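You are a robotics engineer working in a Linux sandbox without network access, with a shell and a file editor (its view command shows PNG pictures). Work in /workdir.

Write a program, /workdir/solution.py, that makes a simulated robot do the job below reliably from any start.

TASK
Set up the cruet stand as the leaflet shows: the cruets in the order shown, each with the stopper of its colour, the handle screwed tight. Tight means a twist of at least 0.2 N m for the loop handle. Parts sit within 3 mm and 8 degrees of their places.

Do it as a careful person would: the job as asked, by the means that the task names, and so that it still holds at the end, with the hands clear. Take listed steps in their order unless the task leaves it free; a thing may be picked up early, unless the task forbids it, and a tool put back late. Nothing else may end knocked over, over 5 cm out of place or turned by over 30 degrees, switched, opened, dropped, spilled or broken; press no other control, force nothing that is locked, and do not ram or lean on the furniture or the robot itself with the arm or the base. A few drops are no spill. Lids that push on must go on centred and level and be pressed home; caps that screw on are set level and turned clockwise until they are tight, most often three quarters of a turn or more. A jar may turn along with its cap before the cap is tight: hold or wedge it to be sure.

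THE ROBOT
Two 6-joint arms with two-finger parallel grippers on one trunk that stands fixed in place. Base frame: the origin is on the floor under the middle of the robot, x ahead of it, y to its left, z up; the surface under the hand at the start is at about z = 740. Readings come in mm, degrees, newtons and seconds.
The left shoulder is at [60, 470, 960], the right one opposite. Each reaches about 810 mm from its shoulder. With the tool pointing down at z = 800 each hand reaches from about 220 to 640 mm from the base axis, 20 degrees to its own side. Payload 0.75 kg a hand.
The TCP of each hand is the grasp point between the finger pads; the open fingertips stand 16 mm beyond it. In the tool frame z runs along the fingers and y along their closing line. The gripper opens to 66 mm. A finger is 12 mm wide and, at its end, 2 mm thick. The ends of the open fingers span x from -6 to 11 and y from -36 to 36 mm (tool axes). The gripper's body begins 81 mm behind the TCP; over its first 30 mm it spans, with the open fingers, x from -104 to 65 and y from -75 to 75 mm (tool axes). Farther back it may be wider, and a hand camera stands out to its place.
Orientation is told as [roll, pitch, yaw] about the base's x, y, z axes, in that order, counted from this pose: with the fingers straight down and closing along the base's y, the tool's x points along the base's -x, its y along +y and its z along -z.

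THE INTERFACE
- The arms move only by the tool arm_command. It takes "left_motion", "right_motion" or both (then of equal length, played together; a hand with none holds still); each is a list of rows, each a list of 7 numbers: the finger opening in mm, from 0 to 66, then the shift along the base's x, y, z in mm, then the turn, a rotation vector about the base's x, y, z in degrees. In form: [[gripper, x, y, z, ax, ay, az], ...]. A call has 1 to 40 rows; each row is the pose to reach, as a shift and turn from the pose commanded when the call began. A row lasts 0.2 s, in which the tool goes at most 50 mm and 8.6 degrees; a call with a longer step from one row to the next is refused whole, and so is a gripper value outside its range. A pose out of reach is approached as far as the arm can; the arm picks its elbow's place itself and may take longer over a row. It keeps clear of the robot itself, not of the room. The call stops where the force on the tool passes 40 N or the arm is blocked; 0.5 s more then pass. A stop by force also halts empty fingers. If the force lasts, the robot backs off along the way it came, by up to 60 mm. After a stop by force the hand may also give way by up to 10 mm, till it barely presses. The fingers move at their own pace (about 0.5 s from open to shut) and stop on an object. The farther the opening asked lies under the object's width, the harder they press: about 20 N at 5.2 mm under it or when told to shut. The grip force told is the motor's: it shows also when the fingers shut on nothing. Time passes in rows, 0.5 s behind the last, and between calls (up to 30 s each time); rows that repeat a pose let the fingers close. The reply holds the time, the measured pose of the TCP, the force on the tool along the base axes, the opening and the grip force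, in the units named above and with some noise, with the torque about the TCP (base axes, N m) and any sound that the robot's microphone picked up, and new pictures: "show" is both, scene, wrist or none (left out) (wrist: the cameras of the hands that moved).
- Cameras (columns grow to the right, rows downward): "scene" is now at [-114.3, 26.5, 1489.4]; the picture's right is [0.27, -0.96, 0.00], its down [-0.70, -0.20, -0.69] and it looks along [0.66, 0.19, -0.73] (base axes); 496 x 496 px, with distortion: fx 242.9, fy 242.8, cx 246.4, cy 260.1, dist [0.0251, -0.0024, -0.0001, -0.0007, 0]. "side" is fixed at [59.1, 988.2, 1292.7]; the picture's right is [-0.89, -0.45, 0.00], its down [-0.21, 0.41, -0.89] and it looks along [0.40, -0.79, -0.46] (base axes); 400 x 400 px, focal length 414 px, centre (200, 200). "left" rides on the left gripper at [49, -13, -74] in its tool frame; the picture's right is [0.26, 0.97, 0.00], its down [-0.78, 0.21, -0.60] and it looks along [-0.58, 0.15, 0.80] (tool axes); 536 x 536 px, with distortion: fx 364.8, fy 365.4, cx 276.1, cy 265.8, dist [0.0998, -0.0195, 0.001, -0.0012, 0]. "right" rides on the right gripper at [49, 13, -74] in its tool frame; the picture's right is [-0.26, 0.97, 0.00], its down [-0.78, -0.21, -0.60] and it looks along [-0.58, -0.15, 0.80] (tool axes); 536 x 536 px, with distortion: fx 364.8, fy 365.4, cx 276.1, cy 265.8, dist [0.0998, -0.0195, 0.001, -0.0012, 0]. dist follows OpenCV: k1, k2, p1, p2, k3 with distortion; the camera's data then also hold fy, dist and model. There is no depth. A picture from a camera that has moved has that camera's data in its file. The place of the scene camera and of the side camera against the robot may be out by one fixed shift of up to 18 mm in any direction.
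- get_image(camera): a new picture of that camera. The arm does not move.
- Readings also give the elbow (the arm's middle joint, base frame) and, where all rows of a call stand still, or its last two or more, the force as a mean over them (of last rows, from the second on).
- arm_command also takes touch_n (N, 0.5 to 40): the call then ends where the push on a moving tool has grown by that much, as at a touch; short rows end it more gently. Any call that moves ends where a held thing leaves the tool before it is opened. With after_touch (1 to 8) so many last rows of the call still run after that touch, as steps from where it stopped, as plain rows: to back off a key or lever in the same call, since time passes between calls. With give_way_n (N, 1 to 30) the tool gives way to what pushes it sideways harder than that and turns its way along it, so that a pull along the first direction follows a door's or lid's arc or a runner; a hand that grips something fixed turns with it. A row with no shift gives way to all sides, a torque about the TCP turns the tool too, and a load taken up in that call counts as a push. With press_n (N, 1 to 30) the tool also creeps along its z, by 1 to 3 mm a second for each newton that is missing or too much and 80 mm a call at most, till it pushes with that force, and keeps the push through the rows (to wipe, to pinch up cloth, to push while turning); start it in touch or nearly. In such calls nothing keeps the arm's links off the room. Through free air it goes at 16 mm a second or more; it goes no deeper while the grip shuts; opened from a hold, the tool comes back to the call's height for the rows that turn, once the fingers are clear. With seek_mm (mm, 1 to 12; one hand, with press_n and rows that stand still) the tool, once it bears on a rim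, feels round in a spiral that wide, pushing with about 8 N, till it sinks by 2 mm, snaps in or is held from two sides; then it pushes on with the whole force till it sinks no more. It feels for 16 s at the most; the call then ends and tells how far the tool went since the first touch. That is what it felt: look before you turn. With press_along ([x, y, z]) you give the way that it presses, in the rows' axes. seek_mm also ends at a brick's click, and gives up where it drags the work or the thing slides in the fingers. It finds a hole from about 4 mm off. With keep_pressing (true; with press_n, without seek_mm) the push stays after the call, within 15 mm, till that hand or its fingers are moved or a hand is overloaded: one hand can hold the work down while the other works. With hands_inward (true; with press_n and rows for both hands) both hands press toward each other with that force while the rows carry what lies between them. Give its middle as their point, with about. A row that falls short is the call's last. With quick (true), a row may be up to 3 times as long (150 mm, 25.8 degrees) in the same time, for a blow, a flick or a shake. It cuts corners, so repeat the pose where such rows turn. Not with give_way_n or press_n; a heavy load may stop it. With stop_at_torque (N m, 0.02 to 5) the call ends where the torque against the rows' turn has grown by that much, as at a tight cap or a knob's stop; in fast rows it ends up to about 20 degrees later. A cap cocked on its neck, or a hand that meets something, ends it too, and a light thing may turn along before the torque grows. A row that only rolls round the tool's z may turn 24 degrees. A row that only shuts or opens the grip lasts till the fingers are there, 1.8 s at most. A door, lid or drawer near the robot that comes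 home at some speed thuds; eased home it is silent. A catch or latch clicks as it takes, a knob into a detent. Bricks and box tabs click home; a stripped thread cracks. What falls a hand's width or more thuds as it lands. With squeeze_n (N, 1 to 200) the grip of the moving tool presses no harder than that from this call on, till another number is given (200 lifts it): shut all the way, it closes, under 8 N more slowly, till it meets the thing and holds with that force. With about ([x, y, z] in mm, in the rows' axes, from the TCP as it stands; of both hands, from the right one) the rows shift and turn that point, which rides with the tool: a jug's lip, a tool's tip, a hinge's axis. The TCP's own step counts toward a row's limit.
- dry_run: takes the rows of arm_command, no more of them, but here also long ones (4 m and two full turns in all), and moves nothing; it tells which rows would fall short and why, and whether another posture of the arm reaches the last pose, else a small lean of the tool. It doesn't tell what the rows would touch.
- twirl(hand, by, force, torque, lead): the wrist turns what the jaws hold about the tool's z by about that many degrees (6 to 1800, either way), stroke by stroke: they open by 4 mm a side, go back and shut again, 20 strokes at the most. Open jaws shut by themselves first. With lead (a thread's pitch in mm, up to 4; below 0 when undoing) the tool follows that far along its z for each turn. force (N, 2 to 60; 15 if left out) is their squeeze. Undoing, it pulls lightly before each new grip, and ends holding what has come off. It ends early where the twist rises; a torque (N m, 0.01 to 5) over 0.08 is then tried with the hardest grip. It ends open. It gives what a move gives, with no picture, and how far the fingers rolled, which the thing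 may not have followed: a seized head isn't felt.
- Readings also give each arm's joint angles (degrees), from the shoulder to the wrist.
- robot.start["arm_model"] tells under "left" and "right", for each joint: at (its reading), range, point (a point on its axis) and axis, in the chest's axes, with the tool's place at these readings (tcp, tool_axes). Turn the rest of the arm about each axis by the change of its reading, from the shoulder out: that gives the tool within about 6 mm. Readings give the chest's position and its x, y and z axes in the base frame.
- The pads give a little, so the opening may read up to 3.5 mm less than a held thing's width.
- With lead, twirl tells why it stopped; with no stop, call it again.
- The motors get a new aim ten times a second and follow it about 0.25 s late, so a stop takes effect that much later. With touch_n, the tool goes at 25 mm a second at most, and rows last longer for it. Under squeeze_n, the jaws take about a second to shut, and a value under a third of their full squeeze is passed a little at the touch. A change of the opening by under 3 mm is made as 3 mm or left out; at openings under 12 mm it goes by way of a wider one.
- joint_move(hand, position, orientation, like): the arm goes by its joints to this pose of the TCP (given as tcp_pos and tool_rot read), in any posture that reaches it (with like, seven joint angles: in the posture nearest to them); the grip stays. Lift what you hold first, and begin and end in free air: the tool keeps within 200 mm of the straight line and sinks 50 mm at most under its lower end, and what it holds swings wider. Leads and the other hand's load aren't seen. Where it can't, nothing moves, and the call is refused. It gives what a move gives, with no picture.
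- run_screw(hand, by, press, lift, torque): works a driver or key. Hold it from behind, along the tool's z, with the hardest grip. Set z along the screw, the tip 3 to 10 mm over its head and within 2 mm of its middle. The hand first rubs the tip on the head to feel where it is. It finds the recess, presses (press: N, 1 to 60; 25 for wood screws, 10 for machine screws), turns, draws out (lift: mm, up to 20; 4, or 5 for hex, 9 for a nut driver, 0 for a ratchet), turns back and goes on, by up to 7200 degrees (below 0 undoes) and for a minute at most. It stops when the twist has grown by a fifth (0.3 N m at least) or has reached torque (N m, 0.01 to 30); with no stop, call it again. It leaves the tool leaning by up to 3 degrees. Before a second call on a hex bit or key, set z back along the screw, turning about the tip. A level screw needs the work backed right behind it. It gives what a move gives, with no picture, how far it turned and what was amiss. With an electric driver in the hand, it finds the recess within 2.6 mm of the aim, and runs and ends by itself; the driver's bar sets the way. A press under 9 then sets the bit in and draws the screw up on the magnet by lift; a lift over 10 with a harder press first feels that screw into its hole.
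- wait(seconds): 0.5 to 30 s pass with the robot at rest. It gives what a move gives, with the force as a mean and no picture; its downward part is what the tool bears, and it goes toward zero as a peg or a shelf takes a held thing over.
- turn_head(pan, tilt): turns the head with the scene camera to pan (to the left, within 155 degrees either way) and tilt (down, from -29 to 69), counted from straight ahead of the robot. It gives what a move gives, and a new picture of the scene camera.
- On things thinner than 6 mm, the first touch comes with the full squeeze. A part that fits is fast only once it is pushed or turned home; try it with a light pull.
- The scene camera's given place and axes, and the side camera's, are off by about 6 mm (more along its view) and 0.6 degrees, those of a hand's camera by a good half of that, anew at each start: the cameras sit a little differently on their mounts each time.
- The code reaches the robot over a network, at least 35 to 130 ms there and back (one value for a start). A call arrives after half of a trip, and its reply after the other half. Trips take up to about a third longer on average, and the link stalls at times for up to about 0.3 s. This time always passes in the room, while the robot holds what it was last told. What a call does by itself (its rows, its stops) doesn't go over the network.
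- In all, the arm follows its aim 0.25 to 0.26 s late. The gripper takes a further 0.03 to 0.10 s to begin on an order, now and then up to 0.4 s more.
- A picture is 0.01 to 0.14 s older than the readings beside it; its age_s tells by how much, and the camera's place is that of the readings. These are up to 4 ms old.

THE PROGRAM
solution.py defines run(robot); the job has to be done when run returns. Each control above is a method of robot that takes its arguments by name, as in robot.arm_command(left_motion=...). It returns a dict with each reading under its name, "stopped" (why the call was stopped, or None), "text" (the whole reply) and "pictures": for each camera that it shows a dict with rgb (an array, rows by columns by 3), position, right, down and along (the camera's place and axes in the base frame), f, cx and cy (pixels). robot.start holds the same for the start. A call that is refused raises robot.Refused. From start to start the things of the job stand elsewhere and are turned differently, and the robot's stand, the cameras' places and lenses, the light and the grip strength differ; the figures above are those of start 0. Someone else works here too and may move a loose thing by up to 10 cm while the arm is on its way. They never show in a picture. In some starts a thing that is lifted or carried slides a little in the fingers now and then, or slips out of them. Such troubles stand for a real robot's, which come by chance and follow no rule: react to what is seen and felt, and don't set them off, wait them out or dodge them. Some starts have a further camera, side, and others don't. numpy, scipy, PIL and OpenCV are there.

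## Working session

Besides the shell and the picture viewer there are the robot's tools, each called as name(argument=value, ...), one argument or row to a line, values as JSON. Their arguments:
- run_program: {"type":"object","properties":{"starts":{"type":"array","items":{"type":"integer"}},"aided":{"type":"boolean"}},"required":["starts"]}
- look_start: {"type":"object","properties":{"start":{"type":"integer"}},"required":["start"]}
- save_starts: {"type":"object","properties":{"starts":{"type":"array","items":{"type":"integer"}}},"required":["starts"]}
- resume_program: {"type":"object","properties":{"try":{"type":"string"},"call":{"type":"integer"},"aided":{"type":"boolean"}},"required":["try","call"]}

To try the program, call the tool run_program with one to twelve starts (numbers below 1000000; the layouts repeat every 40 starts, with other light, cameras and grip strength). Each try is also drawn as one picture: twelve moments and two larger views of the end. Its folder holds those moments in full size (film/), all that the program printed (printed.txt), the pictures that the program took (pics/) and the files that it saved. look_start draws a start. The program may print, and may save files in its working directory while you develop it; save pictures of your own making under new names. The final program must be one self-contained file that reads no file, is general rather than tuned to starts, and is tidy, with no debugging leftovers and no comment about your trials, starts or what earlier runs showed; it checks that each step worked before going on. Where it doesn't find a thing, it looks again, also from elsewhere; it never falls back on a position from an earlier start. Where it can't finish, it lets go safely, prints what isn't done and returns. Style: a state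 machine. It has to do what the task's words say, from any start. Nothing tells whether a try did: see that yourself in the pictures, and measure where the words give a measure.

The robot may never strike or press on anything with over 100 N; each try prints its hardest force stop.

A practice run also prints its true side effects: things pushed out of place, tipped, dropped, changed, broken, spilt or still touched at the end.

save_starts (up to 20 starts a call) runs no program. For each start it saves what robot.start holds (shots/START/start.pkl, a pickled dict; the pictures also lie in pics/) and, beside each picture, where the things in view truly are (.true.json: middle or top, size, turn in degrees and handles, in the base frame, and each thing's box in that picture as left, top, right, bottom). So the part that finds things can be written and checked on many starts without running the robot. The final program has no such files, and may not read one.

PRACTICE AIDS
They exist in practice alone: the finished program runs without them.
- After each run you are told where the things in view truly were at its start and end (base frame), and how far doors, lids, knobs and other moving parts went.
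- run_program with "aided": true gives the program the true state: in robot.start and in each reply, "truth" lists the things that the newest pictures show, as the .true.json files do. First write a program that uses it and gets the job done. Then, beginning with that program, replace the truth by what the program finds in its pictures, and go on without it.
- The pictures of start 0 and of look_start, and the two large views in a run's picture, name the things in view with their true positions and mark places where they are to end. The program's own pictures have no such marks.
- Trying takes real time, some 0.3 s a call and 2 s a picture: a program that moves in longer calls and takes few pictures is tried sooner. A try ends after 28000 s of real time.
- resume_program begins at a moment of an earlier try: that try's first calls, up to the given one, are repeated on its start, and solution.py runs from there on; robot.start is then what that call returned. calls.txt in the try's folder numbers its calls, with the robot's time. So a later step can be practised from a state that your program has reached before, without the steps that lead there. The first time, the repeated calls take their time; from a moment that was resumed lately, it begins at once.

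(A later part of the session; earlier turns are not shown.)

run_program(
  starts=[497,500,503,506,509,512,515,518,521,524,527,530],
  aided=false,
)

```text
start 497: the program ran to its end; ended at 1248 s after 700 calls; force stops 0; side effects: none; picture: runs/043_start497/film.png
truly, at the start (base frame, mm): cruet stand middle [528.0, 46.0, 778.0], turned 125.0 degrees; ring frame middle [491.0, 243.0, 751.0], turned 6.0 degrees; pink cruet middle [609.0, -264.0, 785.0], turned -112.0 degrees; pink stopper middle [341.0, 17.0, 759.0], turned -95.0 degrees; green cruet middle [356.0, -68.0, 785.0], turned -52.0 degrees; green stopper middle [514.0, -297.0, 759.0], turned -106.0 degrees; yellow cruet middle [498.0, -229.0, 785.0], turned -146.0 degrees; yellow stopper middle [557.0, -366.0, 759.0], turned 10.0 degrees; blue cruet middle [604.0, -130.0, 785.0], turned 11.0 degrees; blue stopper middle [370.0, 112.0, 759.0], turned -70.0 degrees; loop handle middle [331.0, 192.0, 748.0], turned -104.0 degrees; drilled stopper block middle [395.0, -225.0, 752.0], turned -90.0 degrees
truly, at the end (base frame, mm): cruet stand middle [482.0, 120.0, 778.0], turned 121.0 degrees; ring frame middle [482.0, 120.0, 793.0], turned 31.0 degrees; pink cruet middle [437.0, 130.0, 801.0], turned -36.0 degrees; pink stopper middle [437.0, 131.0, 851.0], turned -121.0 degrees; green cruet middle [471.0, 75.0, 801.0], turned -36.0 degrees; green stopper middle [471.0, 75.0, 851.0], turned 0.0 degrees; yellow cruet middle [527.0, 109.0, 801.0], turned -129.0 degrees; yellow stopper middle [527.0, 108.0, 851.0], turned -34.0 degrees; blue cruet middle [493.0, 165.0, 801.0], turned 68.0 degrees; blue stopper middle [494.0, 165.0, 851.0], turned -123.0 degrees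; loop handle middle [482.0, 120.0, 855.0], turned -171.0 degrees; large tree tier middle [500.0, -540.0, 770.0], turned -79.0 degrees; drilled stopper block middle [395.0, -225.0, 752.0], turned -90.0 degrees; medium tree tier middle [410.0, -700.0, 769.0], turned -79.0 degrees; pointed tree top middle [560.0, -700.0, 771.0], turned -79.0 degrees
Setback: the frame slipped out of the fingers
The handle took a twist of 0.39 N m.
The cruet stand is set up.

start 500: the program ran to its end; ended at 1041 s after 563 calls; force stops 0; side effects: none; picture: runs/043_start500/film.png
truly, at the start (base frame, mm): cruet stand middle [425.0, 84.0, 778.0], turned -162.0 degrees; ring frame middle [486.0, 283.0, 751.0], turned 60.0 degrees; pink cruet middle [578.0, -238.0, 785.0], turned -6.0 degrees; pink stopper middle [386.0, -378.0, 759.0], turned 54.0 degrees; green cruet middle [440.0, -108.0, 785.0], turned 171.0 degrees; green stopper middle [432.0, -411.0, 759.0], turned 144.0 degrees; yellow cruet middle [569.0, -95.0, 785.0], turned 63.0 degrees; yellow stopper middle [297.0, -192.0, 759.0], turned 33.0 degrees; blue cruet middle [474.0, -227.0, 785.0], turned 133.0 degrees; blue stopper middle [289.0, 7.0, 759.0], turned 14.0 degrees; loop handle middle [324.0, -80.0, 749.0], turned 59.0 degrees; drilled stopper block middle [345.0, -225.0, 752.0], turned -90.0 degrees; candelabra leaflet middle [726.0, -199.0, 873.0], turned 90.0 degrees; large tree tier middle [450.0, -540.0, 770.0], turned -79.0 degrees
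truly, at the end (base frame, mm): cruet stand middle [423.0, 85.0, 778.0], turned -164.0 degrees; ring frame middle [423.0, 85.0, 793.0], turned -74.0 degrees; pink cruet middle [382.0, 108.0, 801.0], turned 49.0 degrees; pink stopper middle [382.0, 108.0, 851.0], turned 171.0 degrees; green cruet middle [400.0, 44.0, 801.0], turned -160.0 degrees; green stopper middle [400.0, 44.0, 851.0], turned -82.0 degrees; yellow cruet middle [464.0, 62.0, 801.0], turned 91.0 degrees; yellow stopper middle [464.0, 62.0, 851.0], turned -74.0 degrees; blue cruet middle [446.0, 126.0, 801.0], turned 116.0 degrees; blue stopper middle [446.0, 126.0, 851.0], turned -17.0 degrees; loop handle middle [423.0, 85.0, 855.0], turned 179.0 degrees; large tree tier middle [450.0, -540.0, 770.0], turned -79.0 degrees; drilled stopper block middle [345.0, -225.0, 752.0], turned -90.0 degrees; medium tree tier middle [360.0, -700.0, 769.0], turned -79.0 degrees; pointed tree top middle [510.0, -700.0, 771.0], turned -79.0 degrees; cruet leaflet middle [724.0, 229.0, 873.0], turned -90.0 degrees
Setback: the handle did not go home
The handle took a twist of 0.46 N m.
The cruet stand is set up.

start 503: the program ran to its end; ended at 812 s after 468 calls; force stops 0; side effects: none; picture: runs/043_start503/film.png
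truly, at the start (base frame, mm): cruet stand middle [355.0, 75.0, 778.0], turned -88.0 degrees; ring frame middle [486.0, 342.0, 751.0], turned 29.0 degrees; pink cruet middle [513.0, -260.0, 785.0], turned 21.0 degrees; pink stopper middle [419.0, -69.0, 759.0], turned -135.0 degrees; green cruet middle [476.0, 191.0, 785.0], turned -140.0 degrees; green stopper middle [472.0, -168.0, 759.0], turned -83.0 degrees; yellow cruet middle [486.0, -76.0, 785.0], turned -27.0 degrees; yellow stopper middle [547.0, 159.0, 759.0], turned -20.0 degrees; blue cruet middle [518.0, 94.0, 785.0], turned 26.0 degrees; blue stopper middle [274.0, -144.0, 759.0], turned -167.0 degrees; loop handle middle [310.0, 224.0, 749.0], turned -52.0 degrees; drilled stopper block middle [345.0, -125.0, 752.0], turned -90.0 degrees; cruet leaflet middle [724.0, 329.0, 873.0], turned -90.0 degrees; candelabra leaflet middle [726.0, -99.0, 873.0], turned 90.0 degrees; large tree tier middle [450.0, -440.0, 770.0], turned -79.0 degrees
truly, at the end (base frame, mm): cruet stand middle [355.0, 76.0, 778.0], turned -88.0 degrees; ring frame middle [355.0, 76.0, 793.0], turned -1.0 degrees; pink cruet middle [323.0, 110.0, 801.0], turned 10.0 degrees; pink stopper middle [323.0, 110.0, 851.0], turned 179.0 degrees; green cruet middle [323.0, 43.0, 801.0], turned -171.0 degrees; green stopper middle [323.0, 44.0, 851.0], turned -9.0 degrees; yellow cruet middle [388.0, 42.0, 801.0], turned -23.0 degrees; yellow stopper middle [388.0, 42.0, 851.0], turned -49.0 degrees; blue cruet middle [389.0, 109.0, 801.0], turned -24.0 degrees; blue stopper middle [389.0, 109.0, 851.0], turned -93.0 degrees; loop handle middle [355.0, 76.0, 855.0], turned 177.0 degrees; large tree tier middle [450.0, -440.0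, 770.0], turned -79.0 degrees; medium tree tier middle [360.0, -600.0, 769.0], turned -79.0 degrees; pointed tree top middle [510.0, -600.0, 771.0], turned -79.0 degrees; tree leaflet middle [723.0, -531.0, 873.0], turned -90.0 degrees; drilled stopper block middle [345.0, -125.0, 752.0], turned -90.0 degrees
The handle took a twist of 0.43 N m.
The cruet stand is set up.

start 506: the program ran to its end; ended at 1099 s after 632 calls; force stops 0; side effects: none; picture: runs/043_start506/film.png
truly, at the start (base frame, mm): cruet stand middle [501.0, 60.0, 778.0], turned -109.0 degrees; ring frame middle [498.0, 271.0, 751.0], turned -68.0 degrees; pink cruet middle [627.0, -107.0, 785.0], turned 51.0 degrees; pink stopper middle [612.0, -372.0, 759.0], turned -111.0 degrees; green cruet middle [543.0, -115.0, 785.0], turned -80.0 degrees; green stopper middle [417.0, -100.0, 759.0], turned -7.0 degrees; yellow cruet middle [559.0, -253.0, 785.0], turned 93.0 degrees; yellow stopper middle [371.0, -401.0, 759.0], turned 149.0 degrees; blue cruet middle [494.0, -195.0, 785.0], turned -98.0 degrees; blue stopper middle [561.0, -378.0, 759.0], turned 100.0 degrees; loop handle middle [323.0, -68.0, 746.0], turned 55.0 degrees; drilled stopper block middle [395.0, -225.0, 752.0], turned -90.0 degrees
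truly, at the end (base frame, mm): cruet stand middle [415.0, 113.0, 778.0], turned -108.0 degrees; ring frame middle [415.0, 113.0, 793.0], turned 163.0 degrees; pink cruet middle [393.0, 154.0, 801.0], turned 128.0 degrees; pink stopper middle [393.0, 154.0, 851.0], turned -7.0 degrees; green cruet middle [374.0, 91.0, 801.0], turned -35.0 degrees; green stopper middle [374.0, 91.0, 851.0], turned -52.0 degrees; yellow cruet middle [436.0, 71.0, 801.0], turned 111.0 degrees; yellow stopper middle [437.0, 72.0, 851.0], turned 119.0 degrees; blue cruet middle [455.0, 136.0, 801.0], turned -41.0 degrees; blue stopper middle [456.0, 135.0, 851.0], turned 161.0 degrees; loop handle middle [415.0, 113.0, 855.0], turned 0.0 degrees; large tree tier middle [500.0, -540.0, 770.0], turned -79.0 degrees; drilled stopper block middle [395.0, -225.0, 752.0], turned -90.0 degrees; medium tree tier middle [410.0, -700.0, 769.0], turned -79.0 degrees; pointed tree top middle [560.0, -700.0, 771.0], turned -79.0 degrees
Setback: the left arm was stopped: stopped in row 6 (left hand): the held thing left the tool; the commanded pose is now the measured one
The handle took a twist of 0.43 N m.
The cruet stand is set up.

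start 509: the program ran to its end; ended at 982 s after 552 calls; force stops 0; side effects: none; picture: runs/043_start509/film.png
truly, at the start (base frame, mm): cruet stand middle [483.0, 226.0, 778.0], turned 32.0 degrees; ring frame middle [435.0, 435.0, 751.0], turned -85.0 degrees; pink cruet middle [322.0, 175.0, 785.0], turned 61.0 degrees; pink stopper middle [347.0, 110.0, 759.0], turned 145.0 degrees; green cruet middle [524.0, 40.0, 785.0], turned -179.0 degrees; green stopper middle [293.0, 87.0, 759.0], turned 139.0 degrees; yellow cruet middle [408.0, 82.0, 785.0], turned 171.0 degrees; yellow stopper middle [306.0, -201.0, 759.0], turned -143.0 degrees; blue cruet middle [508.0, -21.0, 785.0], turned -9.0 degrees; blue stopper middle [463.0, -197.0, 759.0], turned -126.0 degrees; loop handle middle [304.0, 231.0, 749.0], turned -114.0 degrees; drilled stopper block middle [345.0, -25.0, 752.0], turned -90.0 degrees; cruet leaflet middle [724.0, 429.0, 873.0], turned -90.0 degrees; large tree tier middle [450.0, -340.0, 770.0], turned -79.0 degrees; candelabra leaflet middle [726.0, 1.0, 873.0], turned 90.0 degrees
truly, at the end (base frame, mm): cruet stand middle [483.0, 226.0, 778.0], turned 32.0 degrees; ring frame middle [483.0, 226.0, 793.0], turned -150.0 degrees; pink cruet middle [438.0, 237.0, 801.0], turned 129.0 degrees; pink stopper middle [438.0, 237.0, 851.0], turned 174.0 degrees; green cruet middle [471.0, 181.0, 801.0], turned -104.0 degrees; green stopper middle [471.0, 181.0, 851.0], turned 106.0 degrees; yellow cruet middle [528.0, 214.0, 801.0], turned -175.0 degrees; yellow stopper middle [528.0, 214.0, 851.0], turned -51.0 degrees; blue cruet middle [495.0, 271.0, 801.0], turned 66.0 degrees; blue stopper middle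 [495.0, 271.0, 851.0], turned -159.0 degrees; loop handle middle [483.0, 226.0, 855.0], turned -164.0 degrees; medium tree tier middle [360.0, -500.0, 769.0], turned -79.0 degrees; large tree tier middle [450.0, -340.0, 770.0], turned -79.0 degrees; pointed tree top middle [510.0, -500.0, 771.0], turned -79.0 degrees; cruet leaflet middle [724.0, 429.0, 873.0], turned -90.0 degrees; tree leaflet middle [724.0, -431.0, 873.0], turned -90.0 degrees
Setback: the handle did not go home
The handle took a twist of 0.44 N m.
The cruet stand is set up.

start 512: the program ran to its end; ended at 1056 s after 602 calls; force stops 0; side effects: none; picture: runs/043_start512/film.png
truly, at the start (base frame, mm): cruet stand middle [493.0, 93.0, 778.0], turned 2.0 degrees; ring frame middle [583.0, 292.0, 751.0], turned -161.0 degrees; pink cruet middle [493.0, -118.0, 785.0], turned 97.0 degrees; pink stopper middle [361.0, -20.0, 751.0], turned 149.0 degrees; green cruet middle [459.0, -32.0, 785.0], turned -48.0 degrees; green stopper middle [545.0, -93.0, 759.0], turned 101.0 degrees; yellow cruet middle [391.0, -306.0, 785.0], turned 117.0 degrees; yellow stopper middle [615.0, -34.0, 759.0], turned -147.0 degrees; blue cruet middle [590.0, -217.0, 785.0], turned 5.0 degrees; blue stopper middle [447.0, 235.0, 759.0], turned 107.0 degrees; loop handle middle [416.0, 301.0, 749.0], turned -93.0 degrees; drilled stopper block middle [360.0, -143.0, 752.0], turned -95.0 degrees; large tree tier middle [500.0, -490.0, 770.0], turned -79.0 degrees
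truly, at the end (base frame, mm): cruet stand middle [439.0, 118.0, 778.0], turned 1.0 degrees; ring frame middle [440.0, 119.0, 793.0], turned -178.0 degrees; pink cruet middle [406.0, 150.0, 801.0], turned 51.0 degrees; pink stopper middle [405.0, 151.0, 851.0], turned 32.0 degrees; green cruet middle [408.0, 84.0, 801.0], turned -23.0 degrees; green stopper middle [408.0, 84.0, 851.0], turned 85.0 degrees; yellow cruet middle [474.0, 88.0, 801.0], turned 78.0 degrees; yellow stopper middle [474.0, 87.0, 851.0], turned -134.0 degrees; blue cruet middle [472.0, 153.0, 801.0], turned 63.0 degrees; blue stopper middle [472.0, 153.0, 851.0], turned -170.0 degrees; loop handle middle [439.0, 118.0, 855.0], turned 169.0 degrees; large tree tier middle [500.0, -490.0, 770.0], turned -79.0 degrees; medium tree tier middle [410.0, -650.0, 769.0], turned -79.0 degrees; pointed tree top middle [560.0, -650.0, 771.0], turned -79.0 degrees; drilled stopper block middle [360.0, -143.0, 752.0], turned -95.0 degrees
Setback: the left arm was stopped: stopped in row 6 (left hand): the held thing left the tool; the commanded pose is now the measured one
Setback: the fingers met something over the pink stopper
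The handle took a twist of 0.43 N m.
The cruet stand is set up.

start 515: the program ran to its end; ended at 964 s after 533 calls; force stops 0; side effects: none; picture: runs/043_start515/film.png
truly, at the start (base frame, mm): cruet stand middle [450.0, 115.0, 778.0], turned -90.0 degrees; ring frame middle [488.0, 327.0, 751.0], turned -54.0 degrees; pink cruet middle [579.0, -121.0, 785.0], turned 50.0 degrees; pink stopper middle [428.0, -86.0, 759.0], turned 103.0 degrees; green cruet middle [288.0, -101.0, 785.0], turned -170.0 degrees; green stopper middle [328.0, 58.0, 759.0], turned 158.0 degrees; yellow cruet middle [574.0, 5.0, 785.0], turned 60.0 degrees; yellow stopper middle [465.0, 1.0, 759.0], turned -126.0 degrees; blue cruet middle [457.0, -279.0, 785.0], turned 156.0 degrees; blue stopper middle [296.0, -174.0, 759.0], turned -49.0 degrees; loop handle middle [332.0, 213.0, 749.0], turned 175.0 degrees; drilled stopper block middle [345.0, -125.0, 752.0], turned -90.0 degrees; large tree tier middle [450.0, -440.0, 770.0], turned -79.0 degrees; candelabra leaflet middle [726.0, -99.0, 873.0], turned 90.0 degrees
truly, at the end (base frame, mm): cruet stand middle [449.0, 116.0, 778.0], turned -92.0 degrees; ring frame middle [449.0, 116.0, 793.0], turned 175.0 degrees; pink cruet middle [418.0, 151.0, 801.0], turned 110.0 degrees; pink stopper middle [419.0, 150.0, 851.0], turned 71.0 degrees; green cruet middle [413.0, 85.0, 801.0], turned -173.0 degrees; green stopper middle [414.0, 85.0, 851.0], turned 113.0 degrees; yellow cruet middle [479.0, 81.0, 801.0], turned 2.0 degrees; yellow stopper middle [479.0, 80.0, 851.0], turned -141.0 degrees; blue cruet middle [484.0, 146.0, 801.0], turned -168.0 degrees; blue stopper middle [484.0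, 146.0, 851.0], turned -21.0 degrees; loop handle middle [449.0, 116.0, 855.0], turned 167.0 degrees; large tree tier middle [450.0, -440.0, 770.0], turned -79.0 degrees; medium tree tier middle [360.0, -600.0, 769.0], turned -79.0 degrees; pointed tree top middle [510.0, -600.0, 771.0], turned -79.0 degrees; cruet leaflet middle [724.0, 329.0, 873.0], turned -90.0 degrees; tree leaflet middle [724.0, -531.0, 873.0], turned -90.0 degrees
The handle took a twist of 0.43 N m.
The cruet stand is set up.

start 518: the program ran to its end; ended at 1494 s after 904 calls; force stops 0; side effects: none; picture: runs/043_start518/film.png
truly, at the start (base frame, mm): cruet stand middle [507.0, 87.0, 778.0], turned -85.0 degrees; ring frame middle [487.0, 402.0, 751.0], turned -60.0 degrees; pink cruet middle [552.0, -169.0, 785.0], turned -134.0 degrees; pink stopper middle [523.0, -104.0, 759.0], turned 172.0 degrees; green cruet middle [344.0, 20.0, 785.0], turned 87.0 degrees; green stopper middle [287.0, -217.0, 759.0], turned -107.0 degrees; yellow cruet middle [574.0, -275.0, 785.0], turned 120.0 degrees; yellow stopper middle [400.0, -60.0, 759.0], turned 37.0 degrees; blue cruet middle [374.0, -282.0, 785.0], turned 62.0 degrees; blue stopper middle [342.0, 93.0, 759.0], turned 90.0 degrees; loop handle middle [342.0, 194.0, 749.0], turned -93.0 degrees; drilled stopper block middle [345.0, -125.0, 752.0], turned -90.0 degrees; large tree tier middle [450.0, -440.0, 770.0], turned -79.0 degrees; candelabra leaflet middle [726.0, -99.0, 873.0], turned 90.0 degrees; medium tree tier middle [360.0, -600.0, 769.0], turned -79.0 degrees; pointed tree top middle [510.0, -600.0, 771.0], turned -79.0 degrees
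truly, at the end (base frame, mm): cruet stand middle [505.0, 212.0, 778.0], turned -83.0 degrees; ring frame middle [505.0, 211.0, 793.0], turned -82.0 degrees; pink cruet middle [468.0, 240.0, 801.0], turned -157.0 degrees; pink stopper middle [468.0, 240.0, 851.0], turned -169.0 degrees; green cruet middle [477.0, 174.0, 801.0], turned 102.0 degrees; green stopper middle [477.0, 175.0, 851.0], turned 89.0 degrees; yellow cruet middle [542.0, 183.0, 801.0], turned -78.0 degrees; yellow stopper middle [542.0, 183.0, 851.0], turned -7.0 degrees; blue cruet middle [533.0, 248.0, 801.0], turned 47.0 degrees; blue stopper middle [533.0, 248.0, 851.0], turned 179.0 degrees; loop handle middle [407.0, 326.0, 791.0], turned -42.0 degrees; large tree tier middle [450.0, -440.0, 770.0], turned -79.0 degrees; medium tree tier middle [360.0, -600.0, 769.0], turned -79.0 degrees; pointed tree top middle [510.0, -600.0, 771.0], turned -79.0 degrees; tree leaflet middle [723.0, -531.0, 873.0], turned -90.0 degrees; cruet leaflet middle [731.0, 334.0, 873.0], turned -91.0 degrees
Setback: the stand is not where it was
Not done: the handle is not in its place; the handle is not tight

start 521: the program ran to its end; ended at 1116 s after 654 calls; force stops 0; side effects: none; picture: runs/043_start521/film.png
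truly, at the start (base frame, mm): cruet stand middle [568.0, 199.0, 778.0], turned 105.0 degrees; ring frame middle [553.0, 413.0, 751.0], turned -153.0 degrees; pink cruet middle [415.0, -117.0, 785.0], turned -141.0 degrees; pink stopper middle [429.0, 179.0, 759.0], turned 169.0 degrees; green cruet middle [658.0, -130.0, 785.0], turned 110.0 degrees; green stopper middle [405.0, 93.0, 759.0], turned -111.0 degrees; yellow cruet middle [398.0, -206.0, 785.0], turned 20.0 degrees; yellow stopper middle [608.0, -201.0, 759.0], turned -135.0 degrees; blue cruet middle [571.0, 53.0, 785.0], turned 170.0 degrees; blue stopper middle [554.0, -150.0, 750.0], turned -91.0 degrees; loop handle middle [385.0, 323.0, 749.0], turned 15.0 degrees; drilled stopper block middle [502.0, -73.0, 752.0], turned -89.0 degrees; large tree tier middle [550.0, -390.0, 770.0], turned -79.0 degrees
truly, at the end (base frame, mm): cruet stand middle [534.0, 226.0, 778.0], turned 104.0 degrees; ring frame middle [534.0, 226.0, 793.0], turned -168.0 degrees; pink cruet middle [495.0, 252.0, 801.0], turned -39.0 degrees; pink stopper middle [495.0, 252.0, 851.0], turned 91.0 degrees; green cruet middle [508.0, 187.0, 801.0], turned 62.0 degrees; green stopper middle [508.0, 187.0, 851.0], turned -173.0 degrees; yellow cruet middle [574.0, 200.0, 801.0], turned 19.0 degrees; yellow stopper middle [574.0, 201.0, 851.0], turned -166.0 degrees; blue cruet middle [560.0, 265.0, 801.0], turned -115.0 degrees; blue stopper middle [560.0, 265.0, 851.0], turned 178.0 degrees; loop handle middle [534.0, 226.0, 855.0], turned -159.0 degrees; medium tree tier middle [460.0, -550.0, 769.0], turned -79.0 degrees; large tree tier middle [550.0, -390.0, 770.0], turned -79.0 degrees; pointed tree top middle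 [610.0, -550.0, 771.0], turned -79.0 degrees
The handle took a twist of 0.46 N m.
The cruet stand is set up.

start 524: the program ran to its end; ended at 1150 s after 653 calls; force stops 0; side effects: none; picture: runs/043_start524/film.png
truly, at the start (base frame, mm): cruet stand middle [471.0, 93.0, 778.0], turned -76.0 degrees; ring frame middle [496.0, 320.0, 751.0], turned 62.0 degrees; pink cruet middle [413.0, -124.0, 785.0], turned -57.0 degrees; pink stopper middle [286.0, -288.0, 750.0], turned -81.0 degrees; green cruet middle [333.0, 62.0, 785.0], turned -120.0 degrees; green stopper middle [497.0, -57.0, 759.0], turned 73.0 degrees; yellow cruet middle [468.0, -195.0, 785.0], turned -86.0 degrees; yellow stopper middle [282.0, -171.0, 759.0], turned 86.0 degrees; blue cruet middle [319.0, 140.0, 785.0], turned -22.0 degrees; blue stopper middle [424.0, -347.0, 759.0], turned -6.0 degrees; loop handle middle [339.0, 251.0, 749.0], turned 121.0 degrees; drilled stopper block middle [345.0, -175.0, 752.0], turned -90.0 degrees; cruet leaflet middle [727.0, 281.0, 873.0], turned -91.0 degrees; candelabra leaflet middle [726.0, -149.0, 873.0], turned 90.0 degrees
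truly, at the end (base frame, mm): cruet stand middle [446.0, 138.0, 778.0], turned -76.0 degrees; ring frame middle [447.0, 138.0, 793.0], turned 14.0 degrees; pink cruet middle [407.0, 163.0, 801.0], turned 18.0 degrees; pink stopper middle [407.0, 163.0, 851.0], turned 166.0 degrees; green cruet middle [422.0, 99.0, 801.0], turned -107.0 degrees; green stopper middle [423.0, 98.0, 851.0], turned 104.0 degrees; yellow cruet middle [486.0, 113.0, 801.0], turned -10.0 degrees; yellow stopper middle [486.0, 113.0, 851.0], turned 72.0 degrees; blue cruet middle [471.0, 178.0, 801.0], turned -53.0 degrees; blue stopper middle [470.0, 178.0, 851.0], turned 21.0 degrees; loop handle middle [446.0, 138.0, 855.0], turned -173.0 degrees; large tree tier middle [450.0, -490.0, 770.0], turned -79.0 degrees; medium tree tier middle [360.0, -650.0, 769.0], turned -79.0 degrees; pointed tree top middle [510.0, -650.0, 771.0], turned -79.0 degrees; drilled stopper block middle [345.0, -175.0, 752.0], turned -90.0 degrees; tree leaflet middle [724.0, -581.0, 873.0], turned -90.0 degrees
Setback: the stand is not where it was
The handle took a twist of 0.44 N m.
The cruet stand is set up.

start 527: the program ran to its end; ended at 1261 s after 728 calls; force stops 0; side effects: none; picture: runs/043_start527/film.png
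truly, at the start (base frame, mm): cruet stand middle [554.0, 195.0, 778.0], turned -81.0 degrees; ring frame middle [436.0, 415.0, 751.0], turned 168.0 degrees; pink cruet middle [309.0, 80.0, 785.0], turned -28.0 degrees; pink stopper middle [336.0, -110.0, 759.0], turned -45.0 degrees; green cruet middle [487.0, -131.0, 785.0], turned 29.0 degrees; green stopper middle [342.0, -265.0, 759.0], turned 78.0 degrees; yellow cruet middle [602.0, -68.0, 785.0], turned -53.0 degrees; yellow stopper middle [389.0, 135.0, 759.0], turned 83.0 degrees; blue cruet middle [519.0, -221.0, 785.0], turned -111.0 degrees; blue stopper middle [527.0, 36.0, 759.0], turned 89.0 degrees; loop handle middle [604.0, 35.0, 749.0], turned 11.0 degrees; drilled stopper block middle [395.0, -75.0, 752.0], turned -90.0 degrees; large tree tier middle [500.0, -390.0, 770.0], turned -79.0 degrees
truly, at the end (base frame, mm): cruet stand middle [503.0, 224.0, 778.0], turned -81.0 degrees; ring frame middle [503.0, 224.0, 793.0], turned -174.0 degrees; pink cruet middle [467.0, 253.0, 801.0], turned -6.0 degrees; pink stopper middle [466.0, 253.0, 851.0], turned -91.0 degrees; green cruet middle [472.0, 188.0, 801.0], turned 42.0 degrees; green stopper middle [472.0, 188.0, 851.0], turned -72.0 degrees; yellow cruet middle [539.0, 195.0, 801.0], turned 17.0 degrees; yellow stopper middle [538.0, 195.0, 851.0], turned 40.0 degrees; blue cruet middle [532.0, 261.0, 801.0], turned -7.0 degrees; blue stopper middle [532.0, 261.0, 851.0], turned 65.0 degrees; loop handle middle [503.0, 224.0, 855.0], turned 21.0 degrees; medium tree tier middle [410.0, -550.0, 769.0], turned -79.0 degrees; large tree tier middle [500.0, -390.0, 770.0], turned -79.0 degrees; pointed tree top middle [560.0, -550.0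, 771.0], turned -79.0 degrees
Setback: the left arm was stopped: stopped in row 5 (left hand): the held thing left the tool; the commanded pose is now the measured one
Setback: the green cruet did not go home
The handle took a twist of 0.36 N m.
The cruet stand is set up.

start 530: the program ran to its end; ended at 1009 s after 589 calls; force stops 0; side effects: none; picture: runs/043_start530/film.png
truly, at the start (base frame, mm): cruet stand middle [477.0, 71.0, 778.0], turned -3.0 degrees; ring frame middle [403.0, 295.0, 751.0], turned -60.0 degrees; pink cruet middle [321.0, 65.0, 785.0], turned 75.0 degrees; pink stopper middle [478.0, -170.0, 759.0], turned 86.0 degrees; green cruet middle [546.0, 247.0, 785.0], turned 114.0 degrees; green stopper middle [470.0, -40.0, 759.0], turned 141.0 degrees; yellow cruet middle [341.0, -302.0, 785.0], turned -5.0 degrees; yellow stopper middle [430.0, -195.0, 759.0], turned 78.0 degrees; blue cruet middle [535.0, -50.0, 785.0], turned 114.0 degrees; blue stopper middle [554.0, -157.0, 759.0], turned -127.0 degrees; loop handle middle [293.0, 269.0, 749.0], turned -153.0 degrees; drilled stopper block middle [345.0, -125.0, 752.0], turned -90.0 degrees; cruet leaflet middle [712.0, 333.0, 873.0], turned -90.0 degrees; candelabra leaflet middle [726.0, -99.0, 873.0], turned 90.0 degrees
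truly, at the end (base frame, mm): cruet stand middle [434.0, 117.0, 778.0], turned -7.0 degrees; ring frame middle [434.0, 117.0, 793.0], turned -6.0 degrees; pink cruet middle [405.0, 153.0, 801.0], turned 87.0 degrees; pink stopper middle [405.0, 153.0, 851.0], turned 103.0 degrees; green cruet middle [398.0, 88.0, 801.0], turned 98.0 degrees; green stopper middle [399.0, 88.0, 851.0], turned 105.0 degrees; yellow cruet middle [464.0, 81.0, 801.0], turned -41.0 degrees; yellow stopper middle [465.0, 81.0, 851.0], turned 32.0 degrees; blue cruet middle [471.0, 147.0, 801.0], turned 65.0 degrees; blue stopper middle [471.0, 147.0, 851.0], turned -147.0 degrees; loop handle middle [434.0, 117.0, 855.0], turned 172.0 degrees; large tree tier middle [450.0, -440.0, 770.0], turned -79.0 degrees; medium tree tier middle [360.0, -600.0, 769.0], turned -79.0 degrees; pointed tree top middle [510.0, -600.0, 771.0], turned -79.0 degrees; cruet leaflet middle [712.0, 333.0, 873.0], turned -90.0 degrees; drilled stopper block middle [345.0, -125.0, 752.0], turned -90.0 degrees
The handle took a twist of 0.36 N m.
The cruet stand is set up.
```

```bash
cd /workdir && ls runs/043_start518 && cat runs/043_start518/printed.txt && tail -150 runs/043_start518/calls.txt | cut -c1-200; ls runs/043_start518/pics | wc -l
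```

```text
calls.txt
film
film.png
pics
printed.txt
solution.py
Setback: the stand is not where it was
Not done: the handle is not in its place; the handle is not tight
755 1224.1 s arm_command
756 1224.8 s arm_command
757 1227.5 s arm_command
758 1228.3 s arm_command
759 1234.9 s arm_command
760 1235.6 s arm_command
761 1237.9 s arm_command
762 1238.7 s arm_command
763 1240.9 s arm_command
764 1241.7 s arm_command
765 1243.8 s arm_command
766 1244.6 s arm_command
767 1246.8 s arm_command
768 1247.6 s arm_command
769 1250.3 s arm_command
770 1253.7 s arm_command
771 1254.5 s arm_command
772 1256.7 s arm_command
773 1257.5 s arm_command
774 1259.8 s arm_command
775 1260.5 s arm_command
776 1262.6 s arm_command
777 1263.4 s arm_command
778 1265.6 s arm_command
779 1266.4 s arm_command
780 1272.8 s arm_command
781 1276.2 s arm_command
782 1277.0 s arm_command
783 1278.8 s arm_command
784 1279.6 s arm_command
785 1281.7 s arm_command
786 1282.4 s arm_command
787 1284.2 s arm_command
788 1285.0 s arm_command
789 1287.5 s arm_command
790 1288.2 s arm_command
791 1291.7 s arm_command
792 1292.5 s arm_command
793 1294.5 s arm_command
794 1295.3 s arm_command
795 1297.4 s arm_command
796 1298.1 s arm_command
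797 1300.0 s arm_command
798 1300.8 s arm_command
799 1303.2 s arm_command
800 1304.0 s arm_command
801 1310.8 s arm_command
802 1311.5 s arm_command
803 1313.4 s arm_command
804 1314.1 s arm_command
805 1316.3 s arm_command
806 1317.0 s arm_command
807 1318.9 s arm_command
808 1319.7 s arm_command
809 1322.3 s arm_command
810 1323.1 s arm_command
811 1326.5 s arm_command
812 1327.3 s arm_command
813 1329.2 s arm_command
814 1329.9 s arm_command
815 1331.8 s arm_command
816 1332.5 s arm_command
817 1334.4 s arm_command
818 1335.2 s arm_command
819 1337.8 s arm_command
820 1338.6 s arm_command
821 1345.8 s arm_command
822 1346.6 s arm_command
823 1348.8 s arm_command
824 1349.6 s arm_command
825 1351.8 s arm_command
826 1352.6 s arm_command
827 1354.7 s arm_command
828 1355.5 s arm_command
829 1357.7 s arm_command
830 1358.5 s arm_command
831 1361.1 s arm_command
832 1364.5 s arm_command
833 1365.3 s arm_command
834 1367.5 s arm_command
835 1368.3 s arm_command
836 1370.6 s arm_command
837 1371.4 s arm_command
838 1373.4 s arm_command
839 1374.2 s arm_command
840 1376.5 s arm_command
841 1377.2 s arm_command
842 1383.5 s arm_command
843 1386.9 s arm_command
844 1387.7 s arm_command
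845 1389.5 s arm_command
846 1390.3 s arm_command
847 1392.4 s arm_command
848 1393.1 s arm_command
849 1395.0 s arm_command
850 1395.8 s arm_command
851 1398.2 s arm_command
852 1399.0 s arm_command
853 1402.5 s arm_command
854 1403.2 s arm_command
855 1405.2 s arm_command
856 1406.0 s arm_command
857 1408.0 s arm_command
858 1408.8 s arm_command
859 1410.6 s arm_command
860 1411.4 s arm_command
861 1413.9 s arm_command
862 1414.6 s arm_command
863 1421.4 s arm_command
864 1422.1 s arm_command
865 1424.0 s arm_command
866 1424.8 s arm_command
867 1426.8 s arm_command
868 1427.6 s arm_command
869 1429.4 s arm_command
870 1430.2 s arm_command
871 1432.9 s arm_command
872 1433.6 s arm_command
873 1436.9 s arm_command
874 1437.7 s arm_command
875 1439.7 s arm_command
876 1440.5 s arm_command
877 1442.3 s arm_command
878 1443.1 s arm_command
879 1445.0 s arm_command
880 1445.7 s arm_command
881 1448.4 s arm_command
882 1449.2 s arm_command
883 1456.1 s arm_command
884 1456.9 s arm_command
885 1459.1 s arm_command
886 1459.9 s arm_command
887 1462.1 s arm_command
888 1462.9 s arm_command
889 1465.0 s arm_command
890 1465.7 s arm_command
891 1468.0 s arm_command
892 1468.7 s arm_command
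893 1471.4 s arm_command
894 1474.8 s arm_command
895 1475.6 s arm_command
896 1477.8 s arm_command
897 1478.6 s arm_command
898 1480.8 s arm_command
899 1481.6 s arm_command
900 1483.9 s arm_command
901 1484.6 s arm_command
902 1486.9 s arm_command
903 1487.7 s arm_command
904 1493.8 s arm_command
528
```

View /workdir/runs/043_start518/film.png

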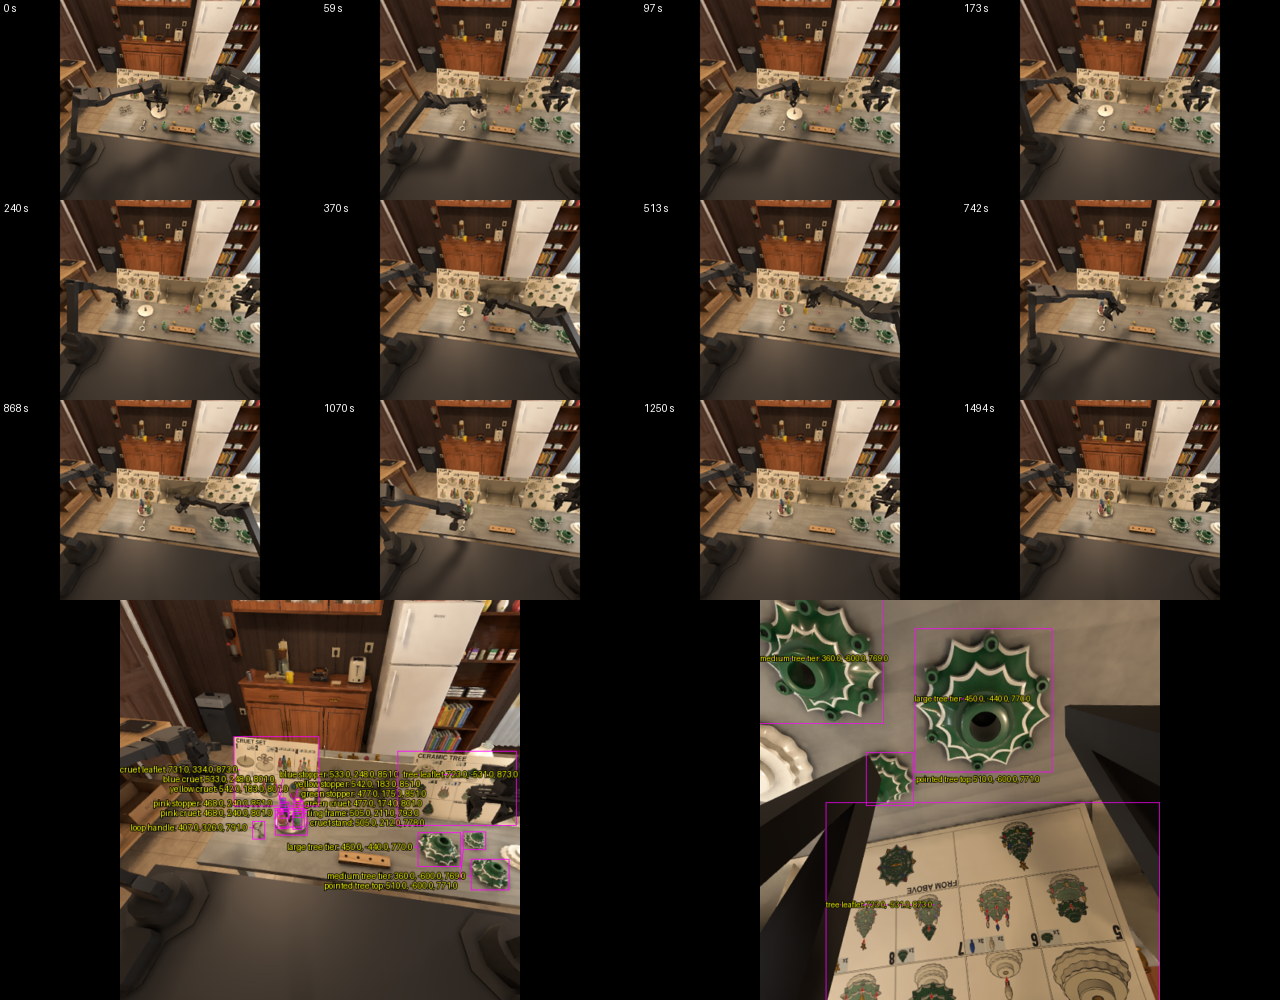

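```bash
cd /workdir && wc -l src/*.py && cat pm.py && ls runs/043_start518/pics | grep png | tail -130 | tr '\n' ' ' && sed -n 600,700p runs/043_start518/calls.txt | tr '\n' ';'
```

```text
   172 src/a_geom.py
   156 src/b_solids.py
    77 src/c_parts.py
   173 src/d_view.py
   205 src/e_arm.py
   106 src/f_world.py
   157 src/g_find.py
   267 src/h_scene.py
   289 src/i_plan.py
   601 src/j_job.py
  2203 total
import sys,glob,os,cv2,numpy as np
run,a,b=sys.argv[1],int(sys.argv[2]),int(sys.argv[3]); size=int(sys.argv[4]) if len(sys.argv)>4 else 300
fs=sorted([f for f in glob.glob(f'runs/{run}/pics/*.png') if a<=int(os.path.basename(f).split('_')[0])<=b],key=lambda f:int(os.path.basename(f).split('_')[0]))
ts=[]
for f in fs:
    im=cv2.resize(cv2.imread(f),(size,size),interpolation=cv2.INTER_AREA); cv2.putText(im,os.path.basename(f)[:-4],(4,16),0,.5,(0,255,255),1); ts.append(im)
n=max(1,1500//size)
while len(ts)%n: ts.append(np.zeros_like(ts[0]))
cv2.imwrite('v/a.jpg',np.vstack([np.hstack(ts[i:i+n]) for i in range(0,len(ts),n)]))
621_left.png 626_left.png 630_left.png 634_left.png 636_left.png 648_left.png 653_left.png 658_right.png 660_right.png 665_right.png 672_right.png 676_right.png 684_right.png 689_left.png 691_left.png 694_left.png 697_left.png 701_left.png 703_left.png 713_left.png 718_left.png 722_left.png 724_left.png 728_left.png 732_left.png 736_left.png 743_left.png 746_left.png 748_left.png 751_left.png 754_left.png 757_left.png 759_left.png 761_left.png 763_left.png 766_right.png 768_right.png 770_right.png 772_right.png 774_right.png 777_left.png 779_left.png 781_left.png 783_left.png 785_left.png 787_right.png 789_right.png 792_right.png 794_right.png 796_right.png 798_left.png 800_left.png 802_left.png 804_left.png 806_left.png 808_right.png 810_right.png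 812_right.png 814_right.png 816_right.png 818_left.png 820_left.png 822_left.png 824_left.png 826_left.png 830_right.png 832_right.png 834_right.png 836_right.png 838_right.png 841_left.png 843_left.png 845_left.png 847_left.png 849_left.png 851_right.png 853_right.png 855_right.png 857_right.png 859_right.png 861_left.png 863_left.png 866_left.png 868_left.png 870_left.png 872_right.png 874_right.png 876_right.png 878_right.png 880_right.png 882_left.png 884_left.png 886_left.png 888_left.png 890_left.png 893_right.png 895_right.png 897_right.png 899_right.png 901_right.png 905_left.png 907_left.png 909_left.png 911_left.png 913_left.png 915_right.png 917_right.png 919_right.png 921_right.png 923_right.png 925_left.png 927_left.png 929_left.png 931_left.png 933_left.png 935_right.png 937_right.png 939_right.png 941_right.png 943_right.png 945_left.png 947_left.png 950_left.png 952_left.png 954_left.png 957_right.png 959_right.png 961_right.png 963_right.png 965_right.png 600 952.7 s arm_command;601 954.9 s arm_command;602 959.5 s arm_command;603 962.3 s arm_command;604 963.0 s arm_command;605 964.8 s arm_command;606 965.5 s arm_command;607 967.3 s arm_command;608 969.4 s arm_command;609 970.4 s arm_command;610 971.4 s arm_command;611 972.2 s arm_command;612 973.6 s arm_command;613 974.5 s arm_command;614 975.5 s arm_command;615 976.5 s arm_command;616 977.9 s arm_command;617 979.2 s arm_command;618 980.0 s arm_command;619 983.4 s arm_command;620 988.4 s arm_command;621 989.8 s arm_command;622 990.6 s arm_command;623 993.7 s arm_command;624 994.7 s arm_command;625 996.5 s arm_command;626 997.2 s joint_move;627 998.4 s arm_command;628 1000.0 s arm_command;629 1001.2 s arm_command;630 1001.9 s arm_command;631 1003.9 s arm_command;632 1009.6 s arm_command;633 1013.6 s arm_command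;634 1014.4 s arm_command;635 1016.4 s arm_command;636 1017.1 s arm_command;637 1019.1 s arm_command;638 1021.3 s arm_command;639 1022.1 s arm_command;640 1023.9 s arm_command;641 1025.3 s arm_command;642 1026.0 s arm_command;643 1029.7 s arm_command;644 1035.1 s arm_command;645 1036.7 s arm_command;646 1037.4 s arm_command;647 1040.4 s arm_command;648 1041.2 s arm_command;649 1043.8 s arm_command;650 1044.8 s arm_command;651 1045.8 s arm_command;652 1046.8 s arm_command;653 1047.7 s arm_command;654 1048.7 s arm_command;655 1050.5 s arm_command;656 1052.3 s arm_command;657 1053.1 s joint_move;658 1053.8 s arm_command;659 1056.6 s joint_move;660 1057.7 s arm_command;661 1059.3 s arm_command;662 1060.7 s arm_command;663 1061.5 s arm_command;664 1063.4 s arm_command;665 1069.6 s arm_command;666 1070.4 s arm_command;667 1072.0 s arm_command;668 1072.7 s arm_command;669 1074.3 s arm_command;670 1075.3 s arm_command;671 1077.5 s arm_command;672 1078.2 s arm_command;673 1079.3 s arm_command;674 1080.7 s arm_command;675 1082.1 s arm_command;676 1082.8 s arm_command;677 1086.5 s arm_command;678 1092.2 s arm_command;679 1093.5 s arm_command;680 1094.3 s arm_command;681 1096.0 s arm_command;682 1097.9 s arm_command;683 1098.7 s joint_move;684 1099.9 s arm_command;685 1101.5 s arm_command;686 1102.6 s arm_command;687 1103.4 s arm_command;688 1105.3 s arm_command;689 1110.6 s arm_command;690 1111.3 s arm_command;691 1113.2 s arm_command;692 1114.0 s arm_command;693 1115.9 s arm_command;694 1118.1 s arm_command;695 1118.9 s arm_command;696 1121.7 s arm_command;697 1125.3 s arm_command;698 1126.1 s arm_command;699 1128.4 s arm_command;700 1129.1 s arm_command;
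```

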